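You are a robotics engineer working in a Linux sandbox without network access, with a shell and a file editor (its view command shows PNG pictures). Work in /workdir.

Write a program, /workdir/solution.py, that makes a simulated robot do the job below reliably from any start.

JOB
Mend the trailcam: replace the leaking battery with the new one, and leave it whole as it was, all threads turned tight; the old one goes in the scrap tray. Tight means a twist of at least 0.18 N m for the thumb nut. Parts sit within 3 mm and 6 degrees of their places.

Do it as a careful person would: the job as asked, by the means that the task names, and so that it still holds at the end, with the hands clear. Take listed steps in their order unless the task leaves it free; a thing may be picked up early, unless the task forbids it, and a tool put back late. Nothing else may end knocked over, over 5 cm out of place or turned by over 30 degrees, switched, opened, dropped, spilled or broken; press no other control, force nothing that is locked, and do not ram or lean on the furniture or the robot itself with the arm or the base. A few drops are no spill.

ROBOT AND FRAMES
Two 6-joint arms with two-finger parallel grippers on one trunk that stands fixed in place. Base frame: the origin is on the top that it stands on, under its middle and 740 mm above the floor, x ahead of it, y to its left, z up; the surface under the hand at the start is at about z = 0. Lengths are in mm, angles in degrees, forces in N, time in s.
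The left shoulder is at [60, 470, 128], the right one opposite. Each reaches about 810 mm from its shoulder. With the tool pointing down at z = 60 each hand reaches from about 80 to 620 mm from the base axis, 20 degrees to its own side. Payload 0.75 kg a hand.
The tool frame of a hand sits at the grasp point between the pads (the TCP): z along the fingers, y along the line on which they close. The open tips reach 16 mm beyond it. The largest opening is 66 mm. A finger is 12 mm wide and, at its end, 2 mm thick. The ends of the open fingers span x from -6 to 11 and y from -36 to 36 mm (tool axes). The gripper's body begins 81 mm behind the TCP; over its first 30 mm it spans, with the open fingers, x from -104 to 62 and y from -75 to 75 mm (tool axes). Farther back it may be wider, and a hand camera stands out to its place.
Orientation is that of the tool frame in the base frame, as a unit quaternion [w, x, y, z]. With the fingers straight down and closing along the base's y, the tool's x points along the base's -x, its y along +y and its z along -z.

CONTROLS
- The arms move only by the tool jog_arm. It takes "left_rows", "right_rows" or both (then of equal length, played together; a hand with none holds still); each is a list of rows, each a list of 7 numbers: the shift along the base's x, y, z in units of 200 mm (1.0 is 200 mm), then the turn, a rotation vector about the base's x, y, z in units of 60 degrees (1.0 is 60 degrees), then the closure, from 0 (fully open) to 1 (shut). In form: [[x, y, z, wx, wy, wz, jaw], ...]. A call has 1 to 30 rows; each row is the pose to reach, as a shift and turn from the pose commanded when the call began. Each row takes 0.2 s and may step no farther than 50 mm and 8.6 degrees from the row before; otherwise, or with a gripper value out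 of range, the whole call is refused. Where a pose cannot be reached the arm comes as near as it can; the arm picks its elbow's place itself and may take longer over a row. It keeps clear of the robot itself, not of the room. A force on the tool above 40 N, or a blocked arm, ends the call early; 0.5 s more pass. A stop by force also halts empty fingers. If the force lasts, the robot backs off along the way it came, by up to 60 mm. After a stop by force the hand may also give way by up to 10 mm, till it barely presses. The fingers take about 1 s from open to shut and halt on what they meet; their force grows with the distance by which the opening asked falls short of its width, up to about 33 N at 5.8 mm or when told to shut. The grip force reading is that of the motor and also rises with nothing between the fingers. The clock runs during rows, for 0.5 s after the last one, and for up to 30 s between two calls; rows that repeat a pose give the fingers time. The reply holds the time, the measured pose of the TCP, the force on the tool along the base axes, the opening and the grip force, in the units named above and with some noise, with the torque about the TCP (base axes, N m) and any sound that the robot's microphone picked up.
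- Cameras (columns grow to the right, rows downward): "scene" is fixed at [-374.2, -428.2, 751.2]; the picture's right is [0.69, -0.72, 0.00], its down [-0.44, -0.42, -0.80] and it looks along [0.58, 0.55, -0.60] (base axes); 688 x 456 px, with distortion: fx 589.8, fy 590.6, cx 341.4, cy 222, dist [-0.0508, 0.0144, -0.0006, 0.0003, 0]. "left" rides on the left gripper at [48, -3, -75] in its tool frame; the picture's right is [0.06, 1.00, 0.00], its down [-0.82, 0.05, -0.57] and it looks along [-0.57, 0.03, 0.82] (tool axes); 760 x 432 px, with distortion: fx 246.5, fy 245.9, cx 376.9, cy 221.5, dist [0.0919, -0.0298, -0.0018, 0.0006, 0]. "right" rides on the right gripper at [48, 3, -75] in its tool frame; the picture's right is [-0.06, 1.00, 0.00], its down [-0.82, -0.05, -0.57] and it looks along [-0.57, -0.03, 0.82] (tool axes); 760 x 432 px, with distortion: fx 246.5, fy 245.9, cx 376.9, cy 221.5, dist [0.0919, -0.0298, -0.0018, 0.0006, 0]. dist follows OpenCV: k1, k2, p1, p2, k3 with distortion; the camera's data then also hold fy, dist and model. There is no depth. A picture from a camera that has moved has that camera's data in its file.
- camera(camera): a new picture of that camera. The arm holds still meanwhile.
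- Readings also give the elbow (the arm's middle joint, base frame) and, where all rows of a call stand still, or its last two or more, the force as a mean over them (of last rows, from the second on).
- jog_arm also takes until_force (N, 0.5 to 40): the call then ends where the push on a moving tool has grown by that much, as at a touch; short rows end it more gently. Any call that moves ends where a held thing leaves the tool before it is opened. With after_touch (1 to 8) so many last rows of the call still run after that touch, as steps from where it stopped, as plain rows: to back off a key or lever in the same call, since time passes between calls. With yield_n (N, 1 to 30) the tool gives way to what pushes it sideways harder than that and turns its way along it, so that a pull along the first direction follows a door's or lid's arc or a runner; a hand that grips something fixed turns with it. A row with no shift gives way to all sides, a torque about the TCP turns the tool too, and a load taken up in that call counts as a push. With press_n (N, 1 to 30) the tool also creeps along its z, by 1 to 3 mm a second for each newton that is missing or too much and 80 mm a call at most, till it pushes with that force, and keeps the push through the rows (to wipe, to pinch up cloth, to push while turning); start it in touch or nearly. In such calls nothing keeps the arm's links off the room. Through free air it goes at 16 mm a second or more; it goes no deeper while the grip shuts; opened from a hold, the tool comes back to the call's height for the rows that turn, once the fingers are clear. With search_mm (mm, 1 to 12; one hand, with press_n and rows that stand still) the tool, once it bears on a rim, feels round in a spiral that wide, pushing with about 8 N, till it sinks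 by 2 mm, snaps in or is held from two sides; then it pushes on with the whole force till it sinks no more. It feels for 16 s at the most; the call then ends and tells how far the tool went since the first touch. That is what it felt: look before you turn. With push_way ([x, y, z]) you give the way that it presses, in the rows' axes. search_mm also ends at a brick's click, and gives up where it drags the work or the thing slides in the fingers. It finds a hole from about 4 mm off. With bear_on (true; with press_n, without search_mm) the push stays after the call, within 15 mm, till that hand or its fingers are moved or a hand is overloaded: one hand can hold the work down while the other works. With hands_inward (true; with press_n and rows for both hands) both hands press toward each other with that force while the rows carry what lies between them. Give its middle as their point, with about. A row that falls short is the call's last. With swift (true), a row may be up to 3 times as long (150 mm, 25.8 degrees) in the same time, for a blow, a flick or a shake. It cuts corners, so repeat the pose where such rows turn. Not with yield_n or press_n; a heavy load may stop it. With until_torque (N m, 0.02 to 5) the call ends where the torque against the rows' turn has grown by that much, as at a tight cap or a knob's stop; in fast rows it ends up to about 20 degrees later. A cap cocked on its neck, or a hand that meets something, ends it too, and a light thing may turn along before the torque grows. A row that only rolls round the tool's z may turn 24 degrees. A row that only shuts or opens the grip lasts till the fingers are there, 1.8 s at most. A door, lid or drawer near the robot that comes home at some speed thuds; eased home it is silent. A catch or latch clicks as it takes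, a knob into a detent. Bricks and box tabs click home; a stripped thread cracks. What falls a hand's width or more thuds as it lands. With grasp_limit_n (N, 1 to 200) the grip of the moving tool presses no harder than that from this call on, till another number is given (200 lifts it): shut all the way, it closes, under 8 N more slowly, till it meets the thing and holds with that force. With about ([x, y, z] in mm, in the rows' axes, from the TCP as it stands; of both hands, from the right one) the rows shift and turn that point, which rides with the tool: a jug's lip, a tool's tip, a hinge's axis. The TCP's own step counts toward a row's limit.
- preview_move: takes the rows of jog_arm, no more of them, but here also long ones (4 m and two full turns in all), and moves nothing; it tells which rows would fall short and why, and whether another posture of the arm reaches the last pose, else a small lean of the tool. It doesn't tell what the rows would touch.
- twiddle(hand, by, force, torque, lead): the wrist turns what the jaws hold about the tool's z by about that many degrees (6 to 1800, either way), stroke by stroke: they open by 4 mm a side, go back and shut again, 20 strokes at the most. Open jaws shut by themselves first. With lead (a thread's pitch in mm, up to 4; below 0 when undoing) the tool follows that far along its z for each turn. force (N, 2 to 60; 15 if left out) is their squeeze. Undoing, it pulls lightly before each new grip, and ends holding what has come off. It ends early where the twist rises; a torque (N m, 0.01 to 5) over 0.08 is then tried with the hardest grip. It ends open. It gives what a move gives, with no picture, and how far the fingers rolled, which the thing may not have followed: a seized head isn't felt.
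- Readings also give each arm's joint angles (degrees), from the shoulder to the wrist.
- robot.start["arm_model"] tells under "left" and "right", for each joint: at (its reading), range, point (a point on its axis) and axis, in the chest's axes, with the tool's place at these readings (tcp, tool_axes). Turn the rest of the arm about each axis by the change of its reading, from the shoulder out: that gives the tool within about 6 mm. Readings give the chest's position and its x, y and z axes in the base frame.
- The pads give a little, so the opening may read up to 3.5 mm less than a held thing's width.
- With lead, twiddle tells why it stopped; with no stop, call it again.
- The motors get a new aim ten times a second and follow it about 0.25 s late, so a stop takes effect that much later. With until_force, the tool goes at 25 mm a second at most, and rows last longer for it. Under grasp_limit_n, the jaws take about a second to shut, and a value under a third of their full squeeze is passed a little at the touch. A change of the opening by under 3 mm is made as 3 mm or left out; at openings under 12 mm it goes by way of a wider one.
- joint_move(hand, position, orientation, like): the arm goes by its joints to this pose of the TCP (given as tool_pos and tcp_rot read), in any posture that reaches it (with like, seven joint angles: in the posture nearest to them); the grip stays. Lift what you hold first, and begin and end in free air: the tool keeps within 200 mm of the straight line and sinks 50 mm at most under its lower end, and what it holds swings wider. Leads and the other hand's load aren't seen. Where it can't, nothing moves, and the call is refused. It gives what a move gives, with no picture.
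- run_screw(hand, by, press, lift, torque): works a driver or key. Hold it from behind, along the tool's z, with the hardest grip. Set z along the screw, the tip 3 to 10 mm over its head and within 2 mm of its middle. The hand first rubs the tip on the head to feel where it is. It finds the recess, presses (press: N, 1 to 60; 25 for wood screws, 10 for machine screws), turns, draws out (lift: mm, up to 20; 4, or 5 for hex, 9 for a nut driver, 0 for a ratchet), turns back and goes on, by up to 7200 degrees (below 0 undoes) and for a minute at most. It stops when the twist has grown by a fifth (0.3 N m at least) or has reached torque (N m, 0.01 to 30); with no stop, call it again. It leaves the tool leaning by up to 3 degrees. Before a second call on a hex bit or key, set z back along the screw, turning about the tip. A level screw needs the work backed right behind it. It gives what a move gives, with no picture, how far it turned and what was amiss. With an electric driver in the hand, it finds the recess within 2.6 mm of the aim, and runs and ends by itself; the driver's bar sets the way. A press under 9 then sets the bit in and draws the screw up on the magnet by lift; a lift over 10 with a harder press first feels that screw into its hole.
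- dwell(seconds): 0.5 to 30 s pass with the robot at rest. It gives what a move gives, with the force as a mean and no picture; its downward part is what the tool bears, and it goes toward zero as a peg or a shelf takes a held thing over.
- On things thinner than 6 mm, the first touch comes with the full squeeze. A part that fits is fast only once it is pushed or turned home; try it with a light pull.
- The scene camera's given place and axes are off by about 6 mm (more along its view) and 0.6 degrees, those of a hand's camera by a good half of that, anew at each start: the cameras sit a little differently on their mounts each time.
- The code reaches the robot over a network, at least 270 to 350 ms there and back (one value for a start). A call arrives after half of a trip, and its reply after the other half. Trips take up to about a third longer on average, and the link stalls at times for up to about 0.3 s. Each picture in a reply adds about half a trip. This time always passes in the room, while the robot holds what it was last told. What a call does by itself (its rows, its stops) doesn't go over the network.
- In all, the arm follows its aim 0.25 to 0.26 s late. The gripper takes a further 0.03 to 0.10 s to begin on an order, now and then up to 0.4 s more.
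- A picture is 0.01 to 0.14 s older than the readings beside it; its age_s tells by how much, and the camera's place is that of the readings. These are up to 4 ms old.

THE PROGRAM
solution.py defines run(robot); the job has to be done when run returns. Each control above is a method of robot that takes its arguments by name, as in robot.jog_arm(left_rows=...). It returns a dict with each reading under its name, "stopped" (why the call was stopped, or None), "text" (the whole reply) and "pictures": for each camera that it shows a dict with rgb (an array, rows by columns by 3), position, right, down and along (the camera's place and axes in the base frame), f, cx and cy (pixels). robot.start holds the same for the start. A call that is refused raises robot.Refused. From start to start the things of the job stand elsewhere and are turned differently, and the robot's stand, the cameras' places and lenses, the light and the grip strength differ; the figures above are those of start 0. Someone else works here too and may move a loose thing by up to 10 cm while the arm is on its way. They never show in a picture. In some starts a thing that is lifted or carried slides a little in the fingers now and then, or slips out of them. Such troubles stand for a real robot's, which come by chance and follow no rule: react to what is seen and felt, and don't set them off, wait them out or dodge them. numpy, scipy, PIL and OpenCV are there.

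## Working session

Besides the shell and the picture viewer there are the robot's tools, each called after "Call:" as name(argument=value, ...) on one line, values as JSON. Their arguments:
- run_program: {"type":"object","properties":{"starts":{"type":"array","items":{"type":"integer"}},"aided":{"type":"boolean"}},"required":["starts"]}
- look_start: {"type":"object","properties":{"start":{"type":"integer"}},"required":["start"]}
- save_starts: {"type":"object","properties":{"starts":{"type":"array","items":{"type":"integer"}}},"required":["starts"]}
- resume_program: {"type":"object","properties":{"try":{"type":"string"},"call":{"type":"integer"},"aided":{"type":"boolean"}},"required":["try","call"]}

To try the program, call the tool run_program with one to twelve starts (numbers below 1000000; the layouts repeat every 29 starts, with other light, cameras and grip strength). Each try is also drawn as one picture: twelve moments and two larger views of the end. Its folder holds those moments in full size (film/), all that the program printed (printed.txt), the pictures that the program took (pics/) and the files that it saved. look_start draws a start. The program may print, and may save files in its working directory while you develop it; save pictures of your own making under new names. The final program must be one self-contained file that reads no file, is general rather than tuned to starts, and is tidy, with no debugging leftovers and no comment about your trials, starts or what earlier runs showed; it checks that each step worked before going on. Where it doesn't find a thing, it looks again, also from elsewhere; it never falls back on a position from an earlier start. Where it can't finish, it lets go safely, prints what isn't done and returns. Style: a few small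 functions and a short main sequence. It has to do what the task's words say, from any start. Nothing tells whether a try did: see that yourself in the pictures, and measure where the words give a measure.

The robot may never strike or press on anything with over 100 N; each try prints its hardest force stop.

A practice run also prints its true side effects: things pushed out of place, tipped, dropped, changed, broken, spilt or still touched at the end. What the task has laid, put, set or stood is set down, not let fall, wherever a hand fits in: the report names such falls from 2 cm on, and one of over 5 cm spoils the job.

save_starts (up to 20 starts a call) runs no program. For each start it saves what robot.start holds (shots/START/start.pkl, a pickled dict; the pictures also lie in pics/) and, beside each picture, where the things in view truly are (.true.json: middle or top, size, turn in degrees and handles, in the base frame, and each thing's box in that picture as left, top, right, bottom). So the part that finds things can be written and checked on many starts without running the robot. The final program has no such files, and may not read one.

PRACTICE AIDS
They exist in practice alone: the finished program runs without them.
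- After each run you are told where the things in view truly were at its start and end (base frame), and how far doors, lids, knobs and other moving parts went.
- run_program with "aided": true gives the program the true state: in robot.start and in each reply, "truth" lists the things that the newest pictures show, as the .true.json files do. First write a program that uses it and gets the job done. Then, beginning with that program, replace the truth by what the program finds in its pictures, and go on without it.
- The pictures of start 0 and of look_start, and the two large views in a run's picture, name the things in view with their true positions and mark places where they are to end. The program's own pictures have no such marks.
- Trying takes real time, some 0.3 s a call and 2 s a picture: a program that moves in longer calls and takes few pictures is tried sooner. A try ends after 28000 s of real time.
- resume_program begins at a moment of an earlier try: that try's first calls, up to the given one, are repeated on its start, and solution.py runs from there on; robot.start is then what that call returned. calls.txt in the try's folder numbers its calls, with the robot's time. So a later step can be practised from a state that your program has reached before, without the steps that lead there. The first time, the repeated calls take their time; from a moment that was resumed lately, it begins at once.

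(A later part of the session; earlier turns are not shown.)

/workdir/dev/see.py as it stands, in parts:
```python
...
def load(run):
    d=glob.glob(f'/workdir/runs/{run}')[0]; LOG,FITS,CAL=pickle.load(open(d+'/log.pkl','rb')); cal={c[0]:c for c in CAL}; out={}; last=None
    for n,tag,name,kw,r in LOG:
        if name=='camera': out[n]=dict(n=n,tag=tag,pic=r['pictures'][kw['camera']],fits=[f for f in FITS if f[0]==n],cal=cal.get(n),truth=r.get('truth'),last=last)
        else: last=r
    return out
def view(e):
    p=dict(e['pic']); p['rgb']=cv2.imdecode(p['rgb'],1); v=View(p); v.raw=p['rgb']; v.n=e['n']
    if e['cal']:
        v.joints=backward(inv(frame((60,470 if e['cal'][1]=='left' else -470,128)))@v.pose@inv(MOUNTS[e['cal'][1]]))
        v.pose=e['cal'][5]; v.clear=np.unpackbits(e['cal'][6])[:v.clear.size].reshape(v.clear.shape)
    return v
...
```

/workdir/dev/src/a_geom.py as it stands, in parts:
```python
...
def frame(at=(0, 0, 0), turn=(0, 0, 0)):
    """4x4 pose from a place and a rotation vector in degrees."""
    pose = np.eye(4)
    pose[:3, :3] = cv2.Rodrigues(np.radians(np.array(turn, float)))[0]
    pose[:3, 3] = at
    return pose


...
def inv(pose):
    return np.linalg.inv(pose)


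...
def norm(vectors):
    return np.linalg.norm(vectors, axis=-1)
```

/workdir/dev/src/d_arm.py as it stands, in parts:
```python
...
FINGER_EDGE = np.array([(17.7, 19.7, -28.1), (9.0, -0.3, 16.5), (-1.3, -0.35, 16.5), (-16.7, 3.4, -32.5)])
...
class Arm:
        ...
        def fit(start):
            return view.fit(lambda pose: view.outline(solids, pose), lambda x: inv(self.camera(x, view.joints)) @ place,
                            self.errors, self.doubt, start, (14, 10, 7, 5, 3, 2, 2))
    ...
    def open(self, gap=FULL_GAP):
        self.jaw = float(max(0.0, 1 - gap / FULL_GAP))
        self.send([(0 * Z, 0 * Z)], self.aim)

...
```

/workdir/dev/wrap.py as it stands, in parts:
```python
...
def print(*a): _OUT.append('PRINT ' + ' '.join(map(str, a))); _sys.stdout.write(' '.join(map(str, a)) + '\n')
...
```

```bash
cd /workdir/dev; sed -n "1222,1256p" ../runs/014_start13/out.txt | grep -v "# move\|  T " | cut -c1-200; cat see.py | sed -n '1,17p;27,70p'; n=$(sed -n "1222,1232p" ../runs/014_start13/out.txt | grep PICTURE | head -1 | cut -d' ' -f1); python3 see.py 014_start13 $n masks c=2 o=a
```

```text
505 take/pick_up/hover/travel/move t=1034.3 l p=[140.1, 68.4, 210.7] j7=-11.7 F=[1.4, -7.3, 3.3] Tz=0.02 gap=65.9/0.2 {'stops so far': '1, the hardest at 40 N'}
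506 take/pick_up/hover/travel/move t=1038.2 l p=[188.4, 425.2, 207.6] j7=16.1 F=[4.2, -2.5, 3.5] Tz=0.03 gap=65.9/0.0 {'stops so far': '1, the hardest at 40 N'}
507 take/pick_up/hover/travel/move t=1041.7 l p=[226.0, 679.5, 202.0] j7=8.3 F=[1.0, 2.6, -3.2] Tz=0.0 gap=65.9/0.1 {'stops so far': '1, the hardest at 40 N'}
508 take/pick_up/hover/travel/move t=1043.8 l p=[225.3, 676.8, 133.0] j7=8.5 F=[1.6, 3.1, -1.4] Tz=-0.07 gap=65.9/0.0 {'stops so far': '1, the hardest at 40 N'}
509 fit/take/pick_up/hover/look PICTURE left
      # sightings cover 
      # spot cover False [236.8 693.7   5.3] yaw -120.1 z [0. 0. 1.]
510 hover/search/look_round/travel/move t=1046.5 l p=[224.8, 676.6, 205.9] j7=8.5 F=[-1.5, -3.0, -0.3] Tz=0.01 gap=65.9/0.0 {'stops so far': '1, the hardest at 40 N'}
511 hover/search/look_round/travel/move t=1049.7 l p=[232.8, 688.2, 268.3] j7=85.5 F=[-4.6, -5.2, -5.9] Tz=0.0 gap=65.9/0.0 {'stops so far': '1, the hardest at 40 N'}
512 hover/search/look_round/travel/move t=1053.0 l p=[238.5, 698.7, 316.1] j7=143.5 F=[3.7, 5.6, 3.7] Tz=-0.04 gap=65.9/0.2 {'stops so far': '1, the hardest at 40 N'}
513 pick_up/hover/search/look_round/look PICTURE left
514 hover/search/look_round/travel/move t=1057.5 l p=[237.8, 697.2, 318.9] j7=71.5 F=[2.0, 0.1, -0.1] Tz=0.07 gap=65.9/0.2 {'stops so far': '1, the hardest at 40 N'}
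515 pick_up/hover/search/look_round/look PICTURE left
516 hover/search/look_round/travel/move t=1061.9 l p=[238.2, 696.9, 317.4] j7=-0.5 F=[1.0, 1.3, 1.0] Tz=0.03 gap=65.9/0.2 {'stops so far': '1, the hardest at 40 N'}
517 pick_up/hover/search/look_round/look PICTURE left
518 hover/search/look_round/travel/move t=1066.4 l p=[237.8, 697.9, 317.6] j7=-72.4 F=[1.5, 1.3, 0.4] Tz=0.03 gap=65.9/0.0 {'stops so far': '1, the hardest at 40 N'}
519 pick_up/hover/search/look_round/look PICTURE left
520 hover/search/look_round/travel/move t=1070.8 l p=[238.7, 697.6, 318.0] j7=-144.2 F=[3.1, 3.0, 4.0] Tz=0.05 gap=65.9/0.1 {'stops so far': '1, the hardest at 40 N'}
521 pick_up/hover/search/look_round/look PICTURE left
      # sightings cover 0.50 [326. 259.] 89; 0.14 [334. 517.] 174; 0.06 [393. 406.] -1
      # sightings cover 0.37 [ 41. 542.] 37; 0.29 [-109.  403.] 4
      # sightings cover 0.72 [528. 444.] 66; 0.16 [332. 555.] 145
      # sightings cover 0.48 [569. 402.] 112; 0.19 [400. 503.] 25
      # sightings cover 0.73 [126.   5.] 86; 0.55 [505. 242.] 131; 0.54 [332. 243.] 89
      # spot cover True [527.7 444.4   5.3] yaw -114.0 z [0. 0. 1.]
      # hover left cover None
"""see.py RUN [n n n | tag=regex] [crop=l,t,r,b] [s=scale] [c=cols] [masks] [raw]"""
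import sys,re,glob,pickle
exec(''.join(open(f).read() for f in sorted(glob.glob('/workdir/dev/src/*.py'))))
from PIL import Image
np.set_printoptions(precision=2,suppress=True,linewidth=200)
def load(run):
    d=glob.glob(f'/workdir/runs/{run}')[0]; LOG,FITS,CAL=pickle.load(open(d+'/log.pkl','rb')); cal={c[0]:c for c in CAL}; out={}; last=None
    for n,tag,name,kw,r in LOG:
        if name=='camera': out[n]=dict(n=n,tag=tag,pic=r['pictures'][kw['camera']],fits=[f for f in FITS if f[0]==n],cal=cal.get(n),truth=r.get('truth'),last=last)
        else: last=r
    return out
def view(e):
    p=dict(e['pic']); p['rgb']=cv2.imdecode(p['rgb'],1); v=View(p); v.raw=p['rgb']; v.n=e['n']
    if e['cal']:
        v.joints=backward(inv(frame((60,470 if e['cal'][1]=='left' else -470,128)))@v.pose@inv(MOUNTS[e['cal'][1]]))
        v.pose=e['cal'][5]; v.clear=np.unpackbits(e['cal'][6])[:v.clear.size].reshape(v.clear.shape)
    return v
        if 0<=u[0]<im.shape[1] and 0<=u[1]<im.shape[0]: im[u[1]:u[1]+2,u[0]:u[0]+2]=(0,255,255)
    cv2.putText(im,text,(3,14),0,.45,(0,0,0),3); cv2.putText(im,text,(3,14),0,.45,(255,255,255),1); return im
def sheet(ims,cols,name='a'):
    ims=list(ims)
    while len(ims)%cols: ims.append(ims[0]*0)
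    Image.fromarray(np.vstack([np.hstack(ims[i:i+cols]) for i in range(0,len(ims),cols)])).save(f'/workdir/pics/{name}.png')
if __name__=='__main__':
    o=dict(a.split('=',1) for a in sys.argv[2:] if '=' in a); ims=[]
    for run in sys.argv[1].split(','):
      E=load(run); ns=[int(a) for a in sys.argv[2:] if a.isdigit()]+[n for n in E if 'tag' in o and re.search(o['tag'],E[n]['tag'])]
      crop=tuple(map(int,o.get('crop','0,0,760,432').split(','))); s=float(o.get('s',1))
      for n in ns[:int(o.get('max',99))]:
        e=E[n]; v=view(e); f=max(e['fits'],key=lambda f:f[1]) if e['fits'] and 'best' in sys.argv else e['fits'][-1] if e['fits'] else None
        ims.append(tile(v,f[2] if f and 'raw' not in sys.argv else (),s,crop,f"{run[9:]}:{n} {e['tag'][-24:]} "+('%.2f'%f[1] if f else '')))
        if 'masks' in sys.argv: ims.append(tile(v,(),s,crop,'',maskim(v)))
    sheet(ims,int(o.get('c',2)),o.get('o','a'))
```

View /workdir/pics/a.png

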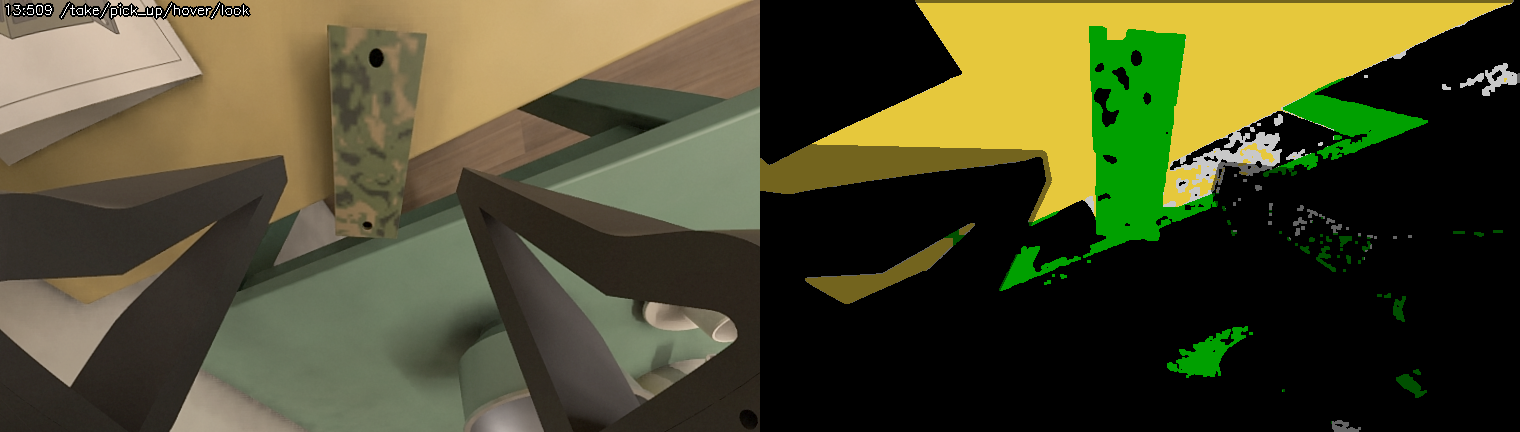

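View /workdir/runs/014_start10/film.png

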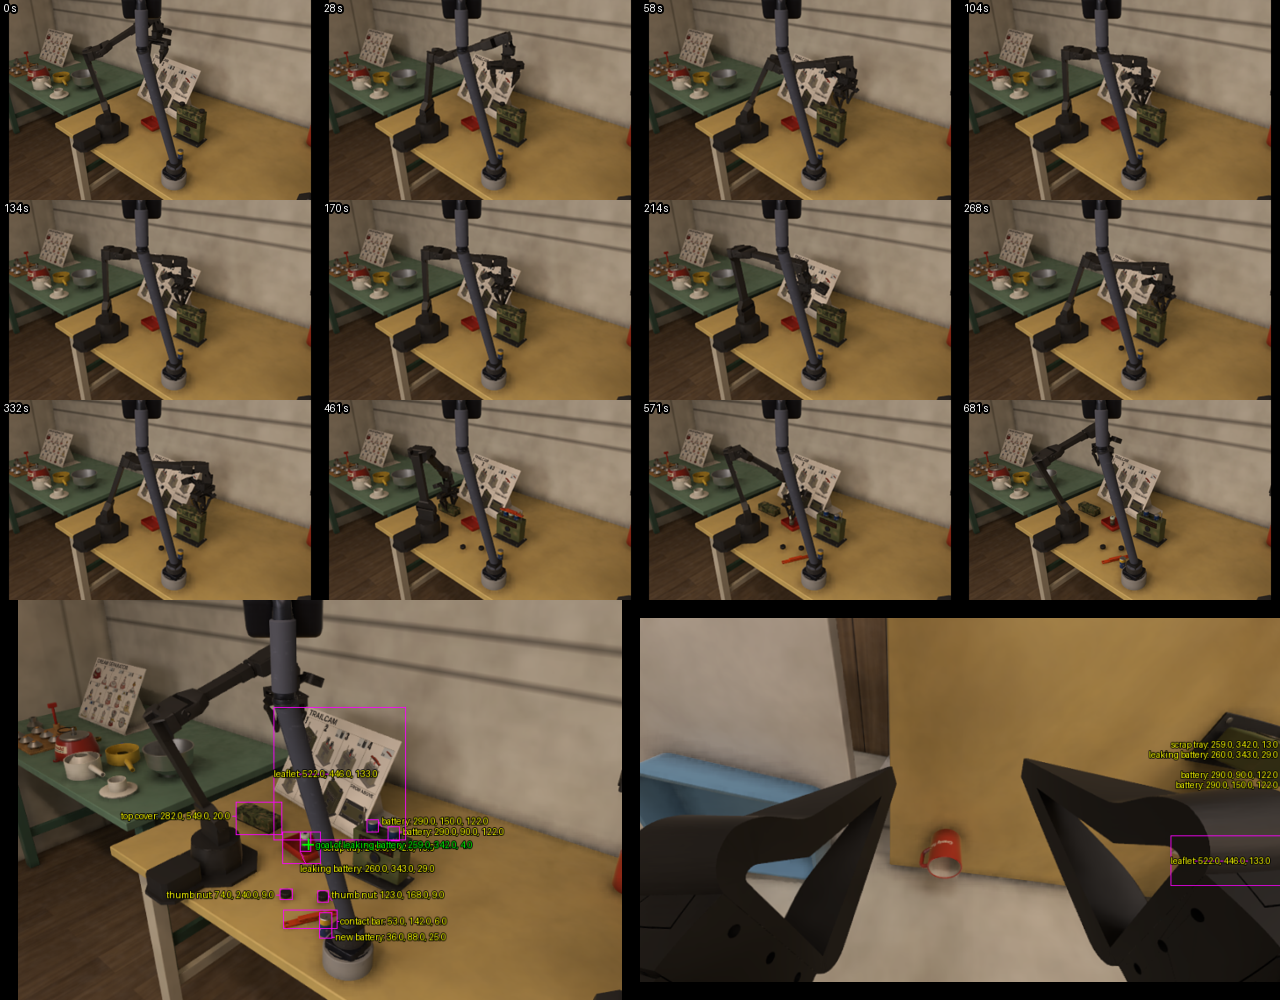

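```bash
cd /workdir/dev; cat > tipz.py <<'EOF'
from see import *
def outl(gap):
    edges=[]
    for side in (-1,1):
        c=(FINGER_EDGE+Y*gap/2)*(1,side,1)
        edges+=[(a+(b-a)*p,(b-a)/norm(b-a),-side*Y) for a,b in zip(c,c[1:]) for p in np.linspace(.1,.9,24)]
    return np.array(edges)
for run in sys.argv[1:]:
    E=load(run)
    for e in E.values():
        if not e['cal'] or 'survey' in e['tag']: continue
        v=view(e); v.clear[:]=0; v.clear[3:-3,3:-3]=1; side=e['cal'][1]; gap=e['last'][side+'_finger_gap']; m=e['cal'][4]; ed=outl(gap)
        s,x,_=v.fit(lambda p:ed,lambda x:inv(m)@frame(x),np.zeros(3),np.diag([9.,4,25]))
        print(run,e['n'],e['tag'][-30:],gap,e['last'][side+'_grip_force'],round(s,2),x)
EOF
python3 tipz.py 014_start11 | sort -k4 -n; cd ../runs; for f in 014_start1[1-4] 014_start0; do grep -B1 "close_on/shut" $f/out.txt >/dev/null; python3 - <<EOF
import pickle,numpy as np
L=pickle.load(open('$f/log.pkl','rb'))[0]; L=[l for l in L if 'left_tool_pos' in l[4]]
o=[]
for a,b in zip(L,L[1:]):
    if b[1].endswith('shut') and 'regrip' not in b[1]:
        s='left' if 'left_rows' in b[3] else 'right'
        o.append(f"{b[4][s+'_finger_gap']}:{b[4][s+'_tool_pos'][2]-a[4][s+'_tool_pos'][2]:+.1f}")
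print('$f',*o)
EOF
done
```

```text
014_start11 248 aside/set_down/check_hold/look 13.0 33.0 0.71 [ 1.19 -0.12 -2.66]
014_start11 364 t/take/pick_up/check_hold/look 13.0 33.6 0.76 [ 1.39 -0.06 -3.17]
014_start11 368 fit/insert/check_hold/look 13.0 32.9 0.68 [ 1.25 -0.19 -2.83]
014_start11 306 t/take/pick_up/check_hold/look 24.5 32.9 0.74 [ 1.11 -0.03 -2.62]
014_start11 310 fit/insert/check_hold/look 24.5 33.3 0.65 [ 0.91 -0.14 -2.11]
014_start11 274 scrap/hover/look 24.8 33.2 0.77 [ 1.    0.06 -2.5 ]
014_start11 276 scrap/set_down/check_hold/look 24.8 33.4 0.82 [ 0.98  0.04 -2.38]
014_start11 106 aside/set_down/check_hold/look 25.2 32.6 0.82 [ 1.09  0.03 -2.68]
014_start11 192 aside/set_down/check_hold/look 25.2 33.2 0.77 [ 1.05 -0.06 -2.51]
014_start11 573 t/take/pick_up/check_hold/look 25.2 33.4 0.87 [ 1.02  0.06 -2.51]
014_start11 578 fit/insert/check_hold/look 25.2 32.9 0.82 [ 0.98  0.07 -2.39]
014_start11 469 t/take/pick_up/check_hold/look 25.6 33.2 0.8 [ 0.65 -0.05 -1.51]
014_start11 474 fit/insert/check_hold/look 25.6 32.7 0.72 [ 0.59 -0.05 -1.37]
014_start11 261 scrap/check_leak/look 27.7 0.2 0.84 [ 0.84 -0.02 -1.95]
014_start11 217 aside/set_down/check_hold/look 50.8 33.0 0.54 [ 0.49  0.06 -1.37]
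014_start11 418 t/take/pick_up/check_hold/look 50.8 33.3 0.51 [ 0.51  0.07 -1.43]
014_start11 422 fit/insert/check_hold/look 50.8 32.6 0.48 [ 0.52  0.07 -1.53]
014_start11 288 scrap/look 65.9 0.1 0.97 [-0.12 -0.01  0.11]
014_start11 294 fit/take/pick_up/hover/look 65.9 0.0 0.92 [-0.11 -0.01  0.24]
014_start11 296 fit/take/pick_up/look 65.9 0.1 1.0 [-0.12 -0.01  0.22]
014_start11 353 fit/take/pick_up/hover/look 65.9 0.0 0.96 [ 0.05 -0.   -0.25]
014_start11 355 fit/take/pick_up/look 65.9 0.0 1.0 [ 0.06 -0.   -0.23]
014_start11 406 fit/take/pick_up/hover/look 65.9 0.1 0.99 [ 0.06 -0.02 -0.25]
014_start11 408 fit/take/pick_up/look 65.9 0.0 0.99 [ 0.05 -0.03 -0.2 ]
014_start11 460 fit/take/pick_up/hover/look 65.9 0.0 0.99 [ 0.07 -0.01 -0.25]
014_start11 462 fit/take/pick_up/look 65.9 0.1 1.0 [ 0.06 -0.01 -0.26]
014_start11 564 fit/take/pick_up/hover/look 65.9 0.1 0.99 [ 0.06 -0.02 -0.26]
014_start11 566 fit/take/pick_up/look 65.9 0.0 1.0 [ 0.07 -0.02 -0.26]
014_start11 25.2:+0.1 25.9:+0.2 50.8:+0.1 16.9:+0.1 16.9:+0.2 13.0:+0.0 24.8:+0.1 24.5:+0.1 0.0:-0.2 13.0:+1.1 0.0:-0.5 50.8:+0.1 0.0:+0.1 25.6:+0.1 25.6:+0.1 0.0:+0.0 25.2:-0.1 25.6:+0.0 0.0:-0.1
014_start12 25.8:+0.1 25.4:+0.3 50.9:-0.1 16.8:+0.1 16.8:+0.1 12.8:+0.4 24.7:+0.1 24.5:+0.1 0.0:+0.0 16.8:+0.1 12.8:+0.1 0.0:+0.0 50.9:+0.0 0.0:+0.0 25.1:+0.1 25.8:+0.0 0.0:+0.2 25.2:+0.1 25.8:-0.1 0.0:+0.1
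014_start13 25.2:+0.0 25.2:+0.1 51.1:+0.0 12.9:+0.1 24.8:+0.1 24.4:+0.2 0.0:+0.1 12.9:+1.9 16.6:+0.1 16.6:+0.3 12.9:-0.5 0.0:-0.1
014_start14 25.2:+0.1 25.5:+0.4 51.0:+0.1 12.9:+0.2 24.6:+0.1 24.6:+0.0 0.0:+0.2 16.8:+0.2 12.9:+0.1 0.0:+0.1 51.0:+0.1 0.0:+0.1 25.2:+0.3 25.2:+0.2 0.0:+0.1 25.2:+0.0 25.5:+0.0 0.0:+0.0
014_start0 25.1:+0.0 25.3:+0.1 50.9:+0.1 12.8:+1.0 24.8:+0.2 24.6:+0.1 24.4:+0.1 0.0:-1.0 12.8:+0.3 0.0:+0.7 50.9:+0.2 0.0:+0.0 25.1:+0.1 25.8:-1.1 0.0:+0.0 25.1:+0.1 25.8:-0.1 0.0:+1.1
```

```bash
cd /workdir/dev; python3 see.py 014_start11 'tag=check_hold' crop=200,20,560,300 s=1.4 c=3 best o=a; grep -n "^43[0-9] \|^44[0-9] " -A2 ../runs/014_start11/out.txt | cut -c1-170 | head -70
```

```text
1046:430 fit/insert/lower/move t=856.7 l p=[294.8, 125.5, 187.3] j7=-34.9 F=[0.5, -1.3, -1.7] Tz=0.0 gap=50.8/33.4 
1047-      T ('top cover', '[290.0, 122.0, 177.0]', -90.0, 1)
1048-      # move to [291.7 116.7 192.4] err [0.7 1.  0.4] dq [ 0.07 -0.24  0.27  0.17 -0.23  0.15] press 0.0
1049:431 fit/insert/lower/move t=858.7 l p=[294.4, 125.4, 183.2] j7=-34.9 F=[1.7, -2.9, 0.9] Tz=-0.01 gap=50.8/33.1 
1050-      T ('top cover', '[290.0, 122.0, 173.0]', -90.0, 1)
1051-      # move to [291.7 116.7 186.8] err [0.3 0.9 1.9] dq [ 0.06 -0.3   0.05  0.06  0.02  0.12] press 0.0
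1052:432 fit/insert/lower/move t=860.7 l p=[293.9, 125.9, 181.1] j7=-34.9 F=[-4.4, 7.8, -6.4] Tz=-0.01 gap=50.8/32.4 
1053-      T ('contact bar', '[290.0, 119.0, 155.0]', -89.0, 3)
1054-      T ('top cover', '[290.0, 122.0, 170.0]', -90.0, 1)
--
1056:433 fit/insert/lower/move t=862.7 l p=[293.9, 125.5, 179.8] j7=-34.9 F=[-3.2, 4.8, -2.3] Tz=-0.02 gap=50.8/33.3 
1057-      T ('top cover', '[290.0, 122.0, 169.0]', -90.0, 1)
1058-      # move to [291.7 116.7 183.6] err [-0.3  0.9  1.7] dq [ 0.07 -0.3   0.09 -0.07  0.07  0.12] press 2.2
1059:434 fit/insert/lower/move t=864.7 l p=[293.9, 125.7, 176.4] j7=-34.8 F=[-3.0, 3.7, -4.3] Tz=-0.02 gap=50.8/33.2 
1060-      T ('top cover', '[289.0, 122.0, 166.0]', -90.0, 0)
1061-      # move to [291.7 116.7 182.3] err [-0.3  1.1 -0.4] dq [ 0.05 -0.12  0.25 -0.   -0.02  0.08] press 3.8
1062:435 fit/insert/lower/move t=866.8 l p=[293.6, 126.3, 172.8] j7=-34.7 F=[-2.4, 5.4, -4.9] Tz=-0.01 gap=50.8/32.8 
1063-      T ('contact bar', '[290.0, 121.0, 153.0]', -90.0, 0)
1064-      T ('top cover', '[289.0, 123.0, 162.0]', -90.0, 0)
--
1066:436 fit/insert/lower/move t=868.8 l p=[293.5, 125.4, 171.3] j7=-34.7 F=[-0.3, 1.3, -1.8] Tz=-0.02 gap=50.8/32.6 
1067-      T ('top cover', '[289.0, 122.0, 161.0]', -90.0, 1)
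1068-      # move to [291.7 116.7 175.2] err [-0.7  0.7  1.5] dq [-0.04 -0.3   0.13  0.04  0.07 -0.06] press 0.2
1069:437 fit/insert/lower/move t=870.8 l p=[294.0, 124.8, 170.1] j7=-34.7 F=[-3.9, 4.5, -3.7] Tz=-0.02 gap=50.8/33.0 
1070-      T ('top cover', '[290.0, 121.0, 160.0]', -90.0, 1)
1071-      # move to [291.7 116.7 173.8] err [-0.2  0.1  1.8] dq [-0.04 -0.23 -0.02  0.06  0.03 -0.07] press 1.5
1072:438 fit/insert/lower/move t=872.5 l p=[293.3, 124.8, 166.0] j7=-34.7 F=[-0.7, 1.4, -5.6] Tz=0.0 gap=50.8/32.8 
1073-      T ('top cover', '[289.0, 121.0, 156.0]', -90.0, 0)
1074-      # move to [291.7 116.7 172.6] err [-0.9  0.1 -1.1] dq [-0.1   0.    0.22 -0.   -0.1  -0.13] press 3.2
1075:439 fit/insert/lower/move t=874.5 l p=[292.9, 124.9, 161.2] j7=-34.7 F=[0.5, -1.1, -5.6] Tz=0.03 gap=50.8/33.3 
1076-      T ('top cover', '[289.0, 121.0, 151.0]', -90.0, 0)
1077-      # move to [291.7 116.7 168.5] err [-1.3  0.1 -1.8] dq [-0.15 -0.1   0.49  0.03 -0.38 -0.13] press 0.5
1078:440 fit/insert/lower/move t=876.5 l p=[293.2, 125.0, 159.8] j7=-34.8 F=[1.8, -2.8, -1.0] Tz=0.08 gap=50.8/33.1 
1079-      T ('top cover', '[289.0, 121.0, 149.0]', -90.0, 0)
1080-      # move to [291.7 116.7 163.7] err [-1.   0.2  1.6] dq [-0.07 -0.27  0.08 -0.06  0.07  0.02] press 0.0
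1081:441 fit/insert/lower/move t=878.5 l p=[293.6, 125.2, 159.6] j7=-34.9 F=[-3.2, 4.4, -3.4] Tz=0.01 gap=50.8/33.4 
1082-      # move to [291.7 116.7 162.3] err [-0.6  0.4  2.8] dq [-0.02 -0.38 -0.01 -0.04  0.14  0.07] press 1.4
1083:442 fit/insert/lower/move t=880.5 l p=[294.5, 124.8, 156.0] j7=-34.9 F=[-0.7, 1.0, -2.8] Tz=0.01 gap=50.8/33.2 
1084-      T ('top cover', '[290.0, 121.0, 146.0]', -90.0, 0)
1085-      # move to [291.7 116.7 162.1] err [ 0.3 -0.  -0.7] dq [-0.03  0.15 -0.08  0.13  0.07  0.19] press 4.6
1086:443 fit/insert/lower/move t=882.5 l p=[294.4, 124.9, 155.6] j7=-34.8 F=[5.9, -9.3, 5.7] Tz=0.03 gap=50.8/32.5 
1087-      T ('top cover', '[290.0, 121.0, 145.0]', -90.0, 0)
1088-      # move to [291.7 116.7 158.4] err [0.2 0.1 2.6] dq [-0.05 -0.06 -0.42  0.15  0.51 -0.08] press 2.6
1089:444 fit/insert/lower/move t=884.5 l p=[294.2, 125.1, 155.6] j7=-34.7 F=[-1.2, 2.3, -1.2] Tz=0.04 gap=50.8/32.9 
1090-      # move to [291.7 116.7 158. ] err [0.  0.3 3.1] dq [ 0.02 -0.38 -0.05 -0.01  0.08 -0.08] press 5.6
1091-      # lower left 0.5
1092:445 fit/move t=886.1 l p=[293.5, 125.2, 156.0] j7=-34.5 F=[-2.0, 2.3, -6.2] Tz=0.0 gap=50.8/32.9 
1093-      T ('top cover', '[289.0, 121.0, 146.0]', -90.0, 0)
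1094-      # move to [291.7 117.  161.1] err [-0.7  0.1  0.4] dq [-0.06 -0.03 -0.04 -0.02  0.18 -0.22] press 0
1095:446 fit/let_go/open t=887.3 l p=[293.5, 125.4, 156.3] j7=-34.5 F=[-0.4, 1.5, -4.4] Tz=-0.01 gap=65.9/0.0 
1096-      T ('top cover', '[289.0, 121.0, 145.0]', -90.0, 0)
1097:447 fit/let_go/move t=889.9 l p=[294.0, 125.1, 191.2] j7=-34.5 F=[3.0, -3.8, 1.2] Tz=0.01 gap=65.9/0.0 
1098-      # move to [291.  117.3 193.3] err [0.6 0.1 3.4] dq [-0.02 -0.29 -0.25  0.18  0.11  0.17] press None
1099:448 fit/feel/travel/move t=891.5 l p=[293.4, 123.5, 194.3] j7=-34.1 F=[-5.9, 9.8, -5.4] Tz=0.0 gap=65.9/0.1 
1100-      # move to [291.6 115.5 195.7] err [-0.7  0.4  4. ] dq [-0.1  -0.47 -0.1   0.09  0.15 -0.19] press None
1101:449 fit/feel/shut t=893.3 l p=[293.5, 123.4, 194.4] j7=-34.1 F=[-3.0, 3.7, -2.2] Tz=0.02 gap=0.0/26.0 
1102-450 fit/feel/settle/move t=894.9 l p=[294.3, 124.1, 184.5] j7=-34.4 F=[3.7, -7.2, 3.2] Tz=-0.01 gap=0.0/26.0 
1103-      # move to [291.6 115.5 189.7] err [0.2 0.8 0.2] dq [ 0.13 -0.12  0.14 -0.1  -0.02  0.08] press None
```

View /workdir/pics/a.png

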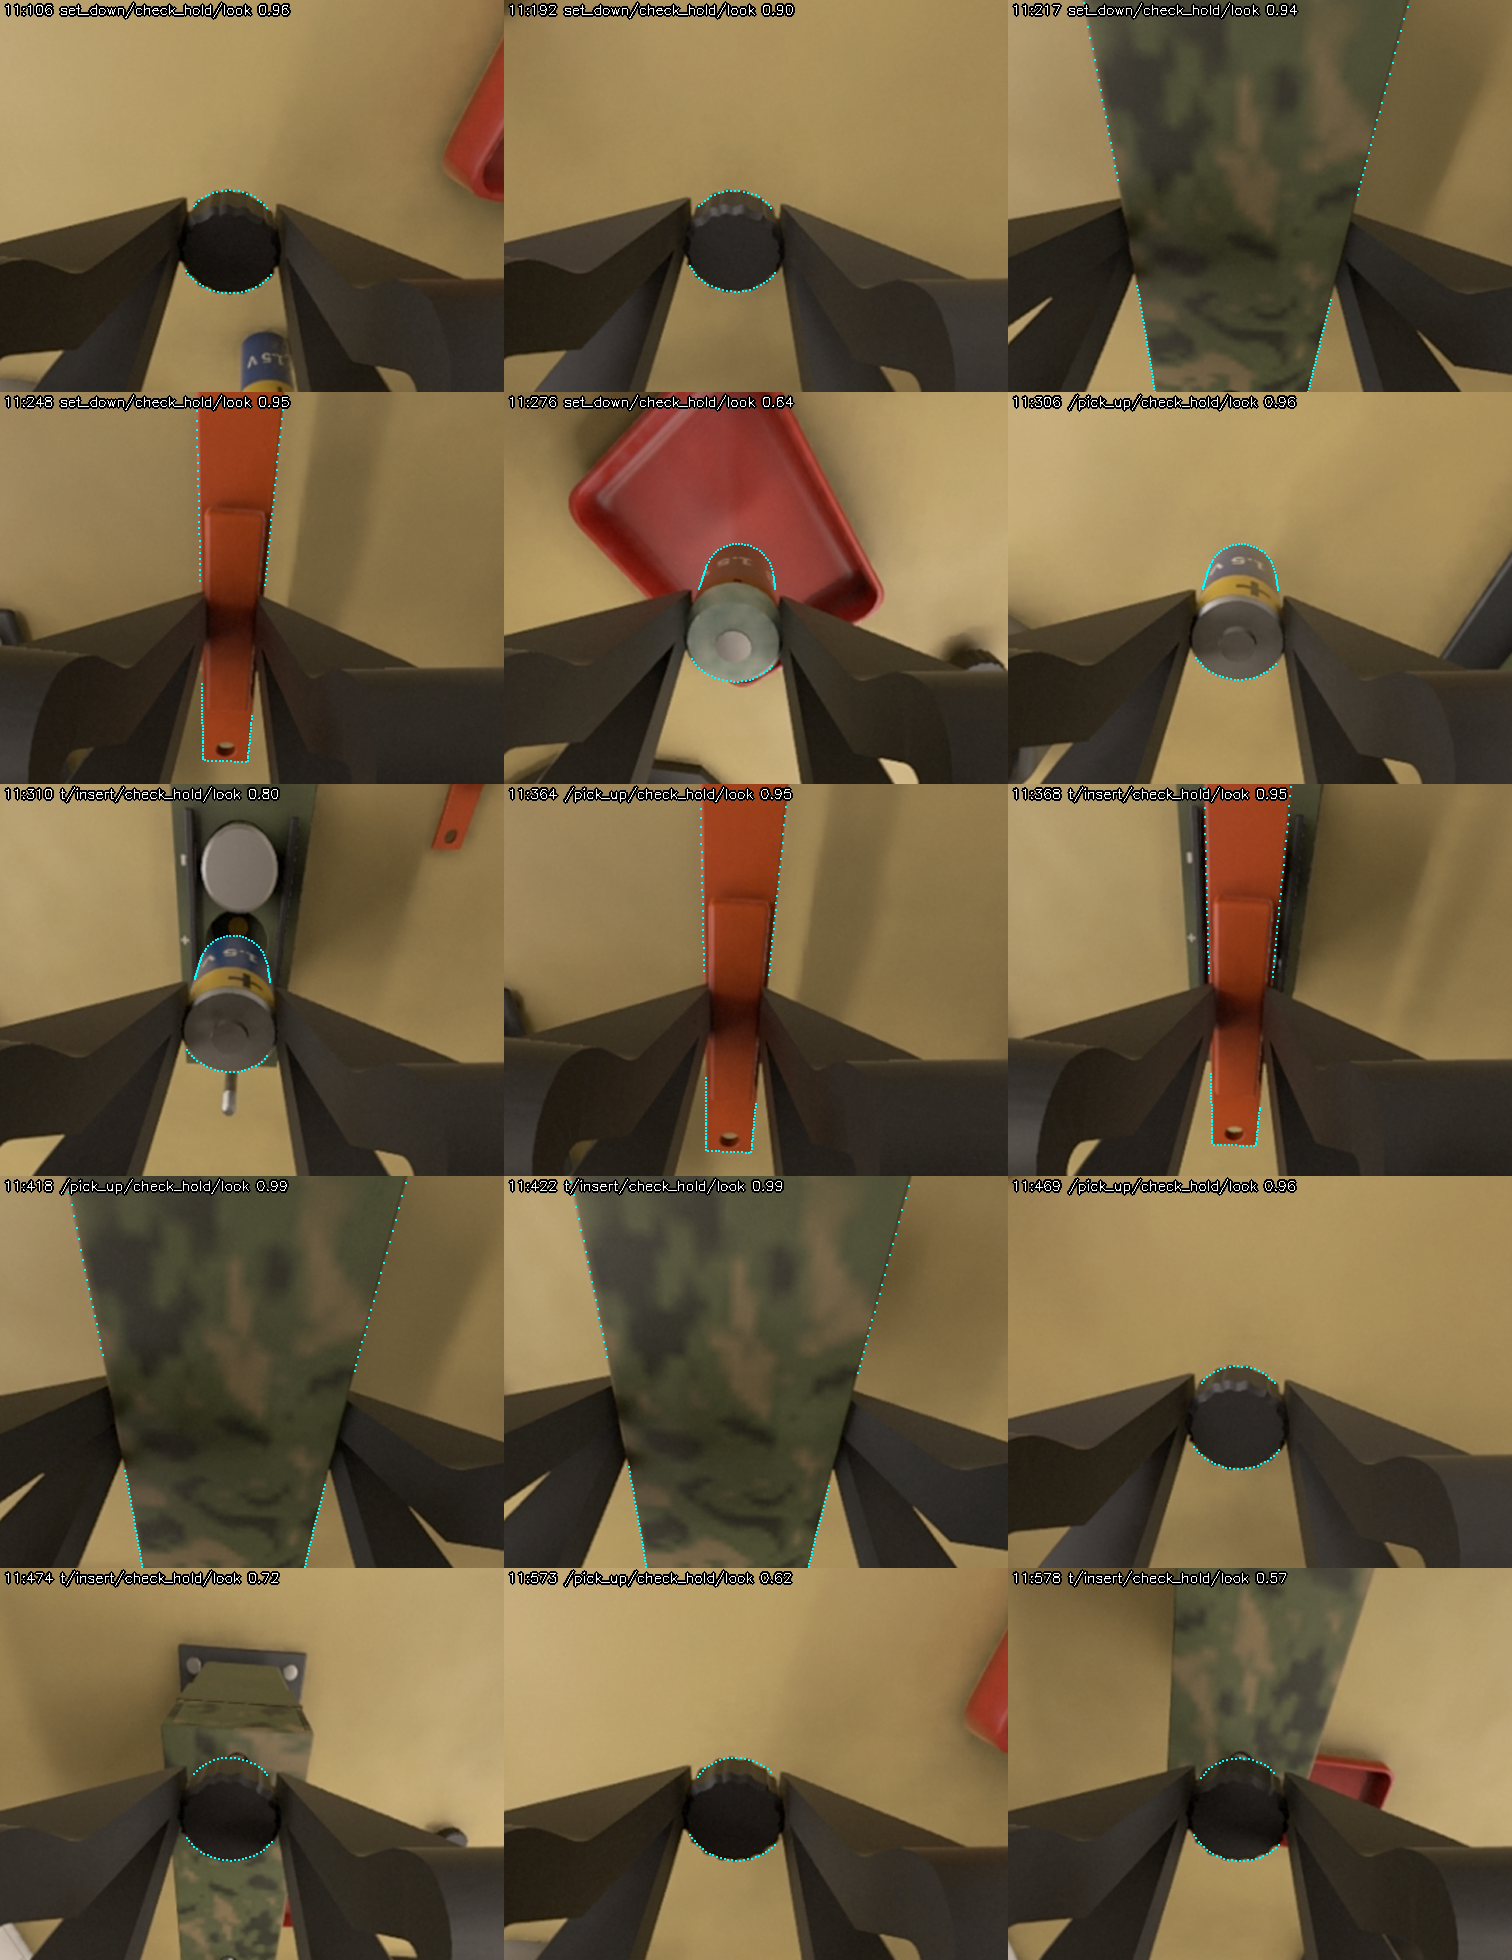

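```bash
cd /workdir/dev; sed -n "625,790p" ../runs/014_start6/out.txt | grep "# fit\|# register\|# sight\|PICT" | cut -c1-190; python3 see.py 014_start6 $(sed -n "625,705p" ../runs/014_start6/out.txt | grep "look PICT" | cut -d' ' -f1) s=0.66 c=3 o=a
```

```text
267 take/pick_up/use/survey/find_mount PICTURE right
270 pick_up/use/survey/look_round/look PICTURE right
272 pick_up/use/survey/look_round/look PICTURE right
274 pick_up/use/survey/look_round/look PICTURE right
276 pick_up/use/survey/look_round/look PICTURE right
278 pick_up/use/survey/look_round/look PICTURE right
279 take/pick_up/use/survey/find_mount PICTURE right
      # sightings trailcam 0.05 [ 379. -568.] 105
      # sightings trailcam 0.72 [255.  45.] 84; 0.19 [472. 324.] 47
      # sightings trailcam 0.70 [250.  53.] 88; 0.37 [487. 358.] 81; 0.26 [298. 316.] 79
      # sightings trailcam 0.66 [251.  53.] 92; 0.30 [305. 329.] 67
      # sightings trailcam 
      # fit share 0.90 n 300
      # register True [-26.32   2.69   2.7    0.26  -0.04  -0.79  -0.09  -0.53  -0.3    0.69   0.57   0.29   0.     0.    -0.04  -0.    -0.01   0.  ]
      # fit share 0.98 n 58
      # register True [-27.03   2.71   2.46   0.26  -0.04  -0.84  -0.09  -0.51  -0.3    0.61   0.38   0.18   0.01   0.15  -0.03  -0.21   0.     0.  ]
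      # fit share 0.90 n 300
      # register True [-27.03   3.88   2.78   0.27  -0.04  -0.85  -0.09  -0.54  -0.32   0.58   0.53   0.18   0.01   0.16  -0.04  -0.23   0.01   0.  ]
      # fit share 0.64 n 447
      # fit share 0.64 n 447
      # register False [-27.03   3.88   2.78   0.27  -0.04  -0.85  -0.09  -0.54  -0.32   0.58   0.53   0.18   0.01   0.16  -0.04  -0.23   0.01   0.  ]
      # fit share 0.72 n 396
      # fit share 0.73 n 396
      # register False [-27.03   3.88   2.78   0.27  -0.04  -0.85  -0.09  -0.54  -0.32   0.58   0.53   0.18   0.01   0.16  -0.04  -0.23   0.01   0.  ]
      # fit share 0.87 n 45
      # fit share 0.87 n 45
      # register True [-27.7    5.63   2.97   0.27  -0.04  -0.94  -0.1   -0.55  -0.32   0.48   0.69   0.09  -0.02   0.15  -0.04  -0.21  -0.03   0.  ]
281 take/pick_up/use/survey/look PICTURE right
      # fit share 0.74 n 343
      # fit share 0.74 n 343
      # register False [-27.7    5.63   2.97   0.27  -0.04  -0.94  -0.1   -0.55  -0.32   0.48   0.69   0.09  -0.02   0.15  -0.04  -0.21  -0.03   0.  ]
283 take/pick_up/use/survey/look PICTURE right
      # fit share 0.81 n 357
      # fit share 0.81 n 357
      # register True [-33.11   1.55   0.29   0.31  -0.21  -2.02  -0.24  -0.93  -0.02   1.06  -0.01  -1.    -0.21   0.1   -0.01  -0.22   0.02  -0.02]
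285 take/pick_up/use/survey/look PICTURE right
      # fit share 0.67 n 430
      # fit share 0.67 n 430
      # register False [-33.11   1.55   0.29   0.31  -0.21  -2.02  -0.24  -0.93  -0.02   1.06  -0.01  -1.    -0.21   0.1   -0.01  -0.22   0.02  -0.02]
287 take/pick_up/use/survey/look PICTURE right
      # fit share 0.66 n 394
      # fit share 0.66 n 394
      # register False [-33.11   1.55   0.29   0.31  -0.21  -2.02  -0.24  -0.93  -0.02   1.06  -0.01  -1.    -0.21   0.1   -0.01  -0.22   0.02  -0.02]
289 take/pick_up/use/survey/look PICTURE right
      # fit share 0.70 n 360
      # fit share 0.69 n 360
      # register False [-33.11   1.55   0.29   0.31  -0.21  -2.02  -0.24  -0.93  -0.02   1.06  -0.01  -1.    -0.21   0.1   -0.01  -0.22   0.02  -0.02]
291 take/pick_up/use/survey/look PICTURE right
      # fit share 0.83 n 240
      # fit share 0.83 n 240
      # register True [-24.84  -1.54  -0.85  -0.46  -0.59  -2.58  -0.03  -1.28   0.36   2.62  -0.43  -0.59   0.07   0.67  -0.23  -0.07   0.02  -0.01]
302 take/pick_up/use/survey/find_mount PICTURE right
305 pick_up/use/survey/look_round/look PICTURE right
307 pick_up/use/survey/look_round/look PICTURE right
309 pick_up/use/survey/look_round/look PICTURE right
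311 pick_up/use/survey/look_round/look PICTURE right
313 pick_up/use/survey/look_round/look PICTURE right
314 take/pick_up/use/survey/find_mount PICTURE right
      # sightings trailcam 
      # sightings trailcam 0.62 [249.  39.] 89; 0.18 [461. 321.] 75; 0.16 [-35. 445.] 92
      # sightings trailcam 0.70 [249.  53.] 88; 0.36 [492. 372.] 78; 0.15 [343. 339.] 32
      # sightings trailcam 0.66 [251.  57.] 92; 0.31 [304. 330.] 67
      # sightings trailcam 
      # fit share 0.93 n 446
      # register True [-12.53  -5.79   1.91   0.29   0.12  -1.28  -0.14  -0.45  -0.28   2.89  -0.01   0.29   0.    -0.    -0.03  -0.03  -0.     0.  ]
      # fit share 0.98 n 56
      # register True [-12.65  -5.72   1.96   0.28   0.11  -1.23  -0.14  -0.45  -0.27   2.67   0.05   0.27  -0.04   0.13  -0.03  -0.22  -0.08   0.  ]
      # fit share 0.99 n 264
      # register True [-13.19  -5.66   2.04   0.29   0.12  -1.3   -0.14  -0.47  -0.28   2.7    0.07   0.26  -0.02   0.17  -0.03  -0.22  -0.08   0.  ]
      # fit share 0.93 n 446
      # register True [-13.06  -5.99   1.94   0.29   0.12  -1.29  -0.14  -0.46  -0.28   2.72   0.03   0.26  -0.02   0.17  -0.03  -0.22  -0.08   0.  ]
      # fit share 0.90 n 402
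      # register True [-13.1   -6.11   1.7    0.28   0.12  -1.26  -0.14  -0.43  -0.26   2.69  -0.04   0.28   0.08   0.16  -0.02  -0.22  -0.11   0.  ]
      # fit share 0.71 n 18
      # fit share 0.71 n 18
      # register False [-13.1   -6.11   1.7    0.28   0.12  -1.26  -0.14  -0.43  -0.26   2.69  -0.04   0.28   0.08   0.16  -0.02  -0.22  -0.11   0.  ]
316 take/pick_up/use/survey/look PICTURE right
      # fit share 0.94 n 292
      # register True [-17.35  -4.25   2.19   0.42   0.45  -1.39  -0.18  -0.11  -0.57   2.21   0.12   0.     0.19   0.02  -0.01  -0.26  -0.13  -0.  ]
318 take/pick_up/use/survey/look PICTURE right
      # fit share 0.90 n 341
      # fit share 0.90 n 341
      # register True [-21.16  -4.56   3.08   0.43   0.77  -1.56  -0.23  -0.04  -0.58   1.92  -0.1   -0.32   0.2    0.23  -0.03  -0.24  -0.13  -0.01]
320 take/pick_up/use/survey/look PICTURE right
      # fit share 0.91 n 431
      # register True [-19.66  -4.6    1.67   0.35   0.74  -1.5   -0.23  -0.24  -0.56   2.05  -0.05  -0.21   0.17   0.11  -0.05  -0.26  -0.14  -0.  ]
322 take/pick_up/use/survey/look PICTURE right
      # fit share 0.98 n 385
      # register True [-21.39  -4.59   2.27   0.23   0.81  -1.66  -0.23  -0.37  -0.46   1.99  -0.2   -0.38   0.3    0.11  -0.08  -0.24  -0.15  -0.01]
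324 take/pick_up/use/survey/look PICTURE right
      # fit share 0.95 n 361
      # register True [-18.72  -5.45   3.34   0.04   0.61  -1.48  -0.25  -0.69   0.13   2.24  -0.62  -0.16   0.39   0.15  -0.19  -0.23  -0.14  -0.  ]
326 take/pick_up/use/survey/look PICTURE right
      # fit share 0.95 n 231
      # register True [-19.05  -5.16   3.07  -0.01   0.64  -1.48  -0.27  -0.73   0.07   2.2   -0.57  -0.19   0.38   0.03  -0.23  -0.26  -0.14  -0.  ]
```

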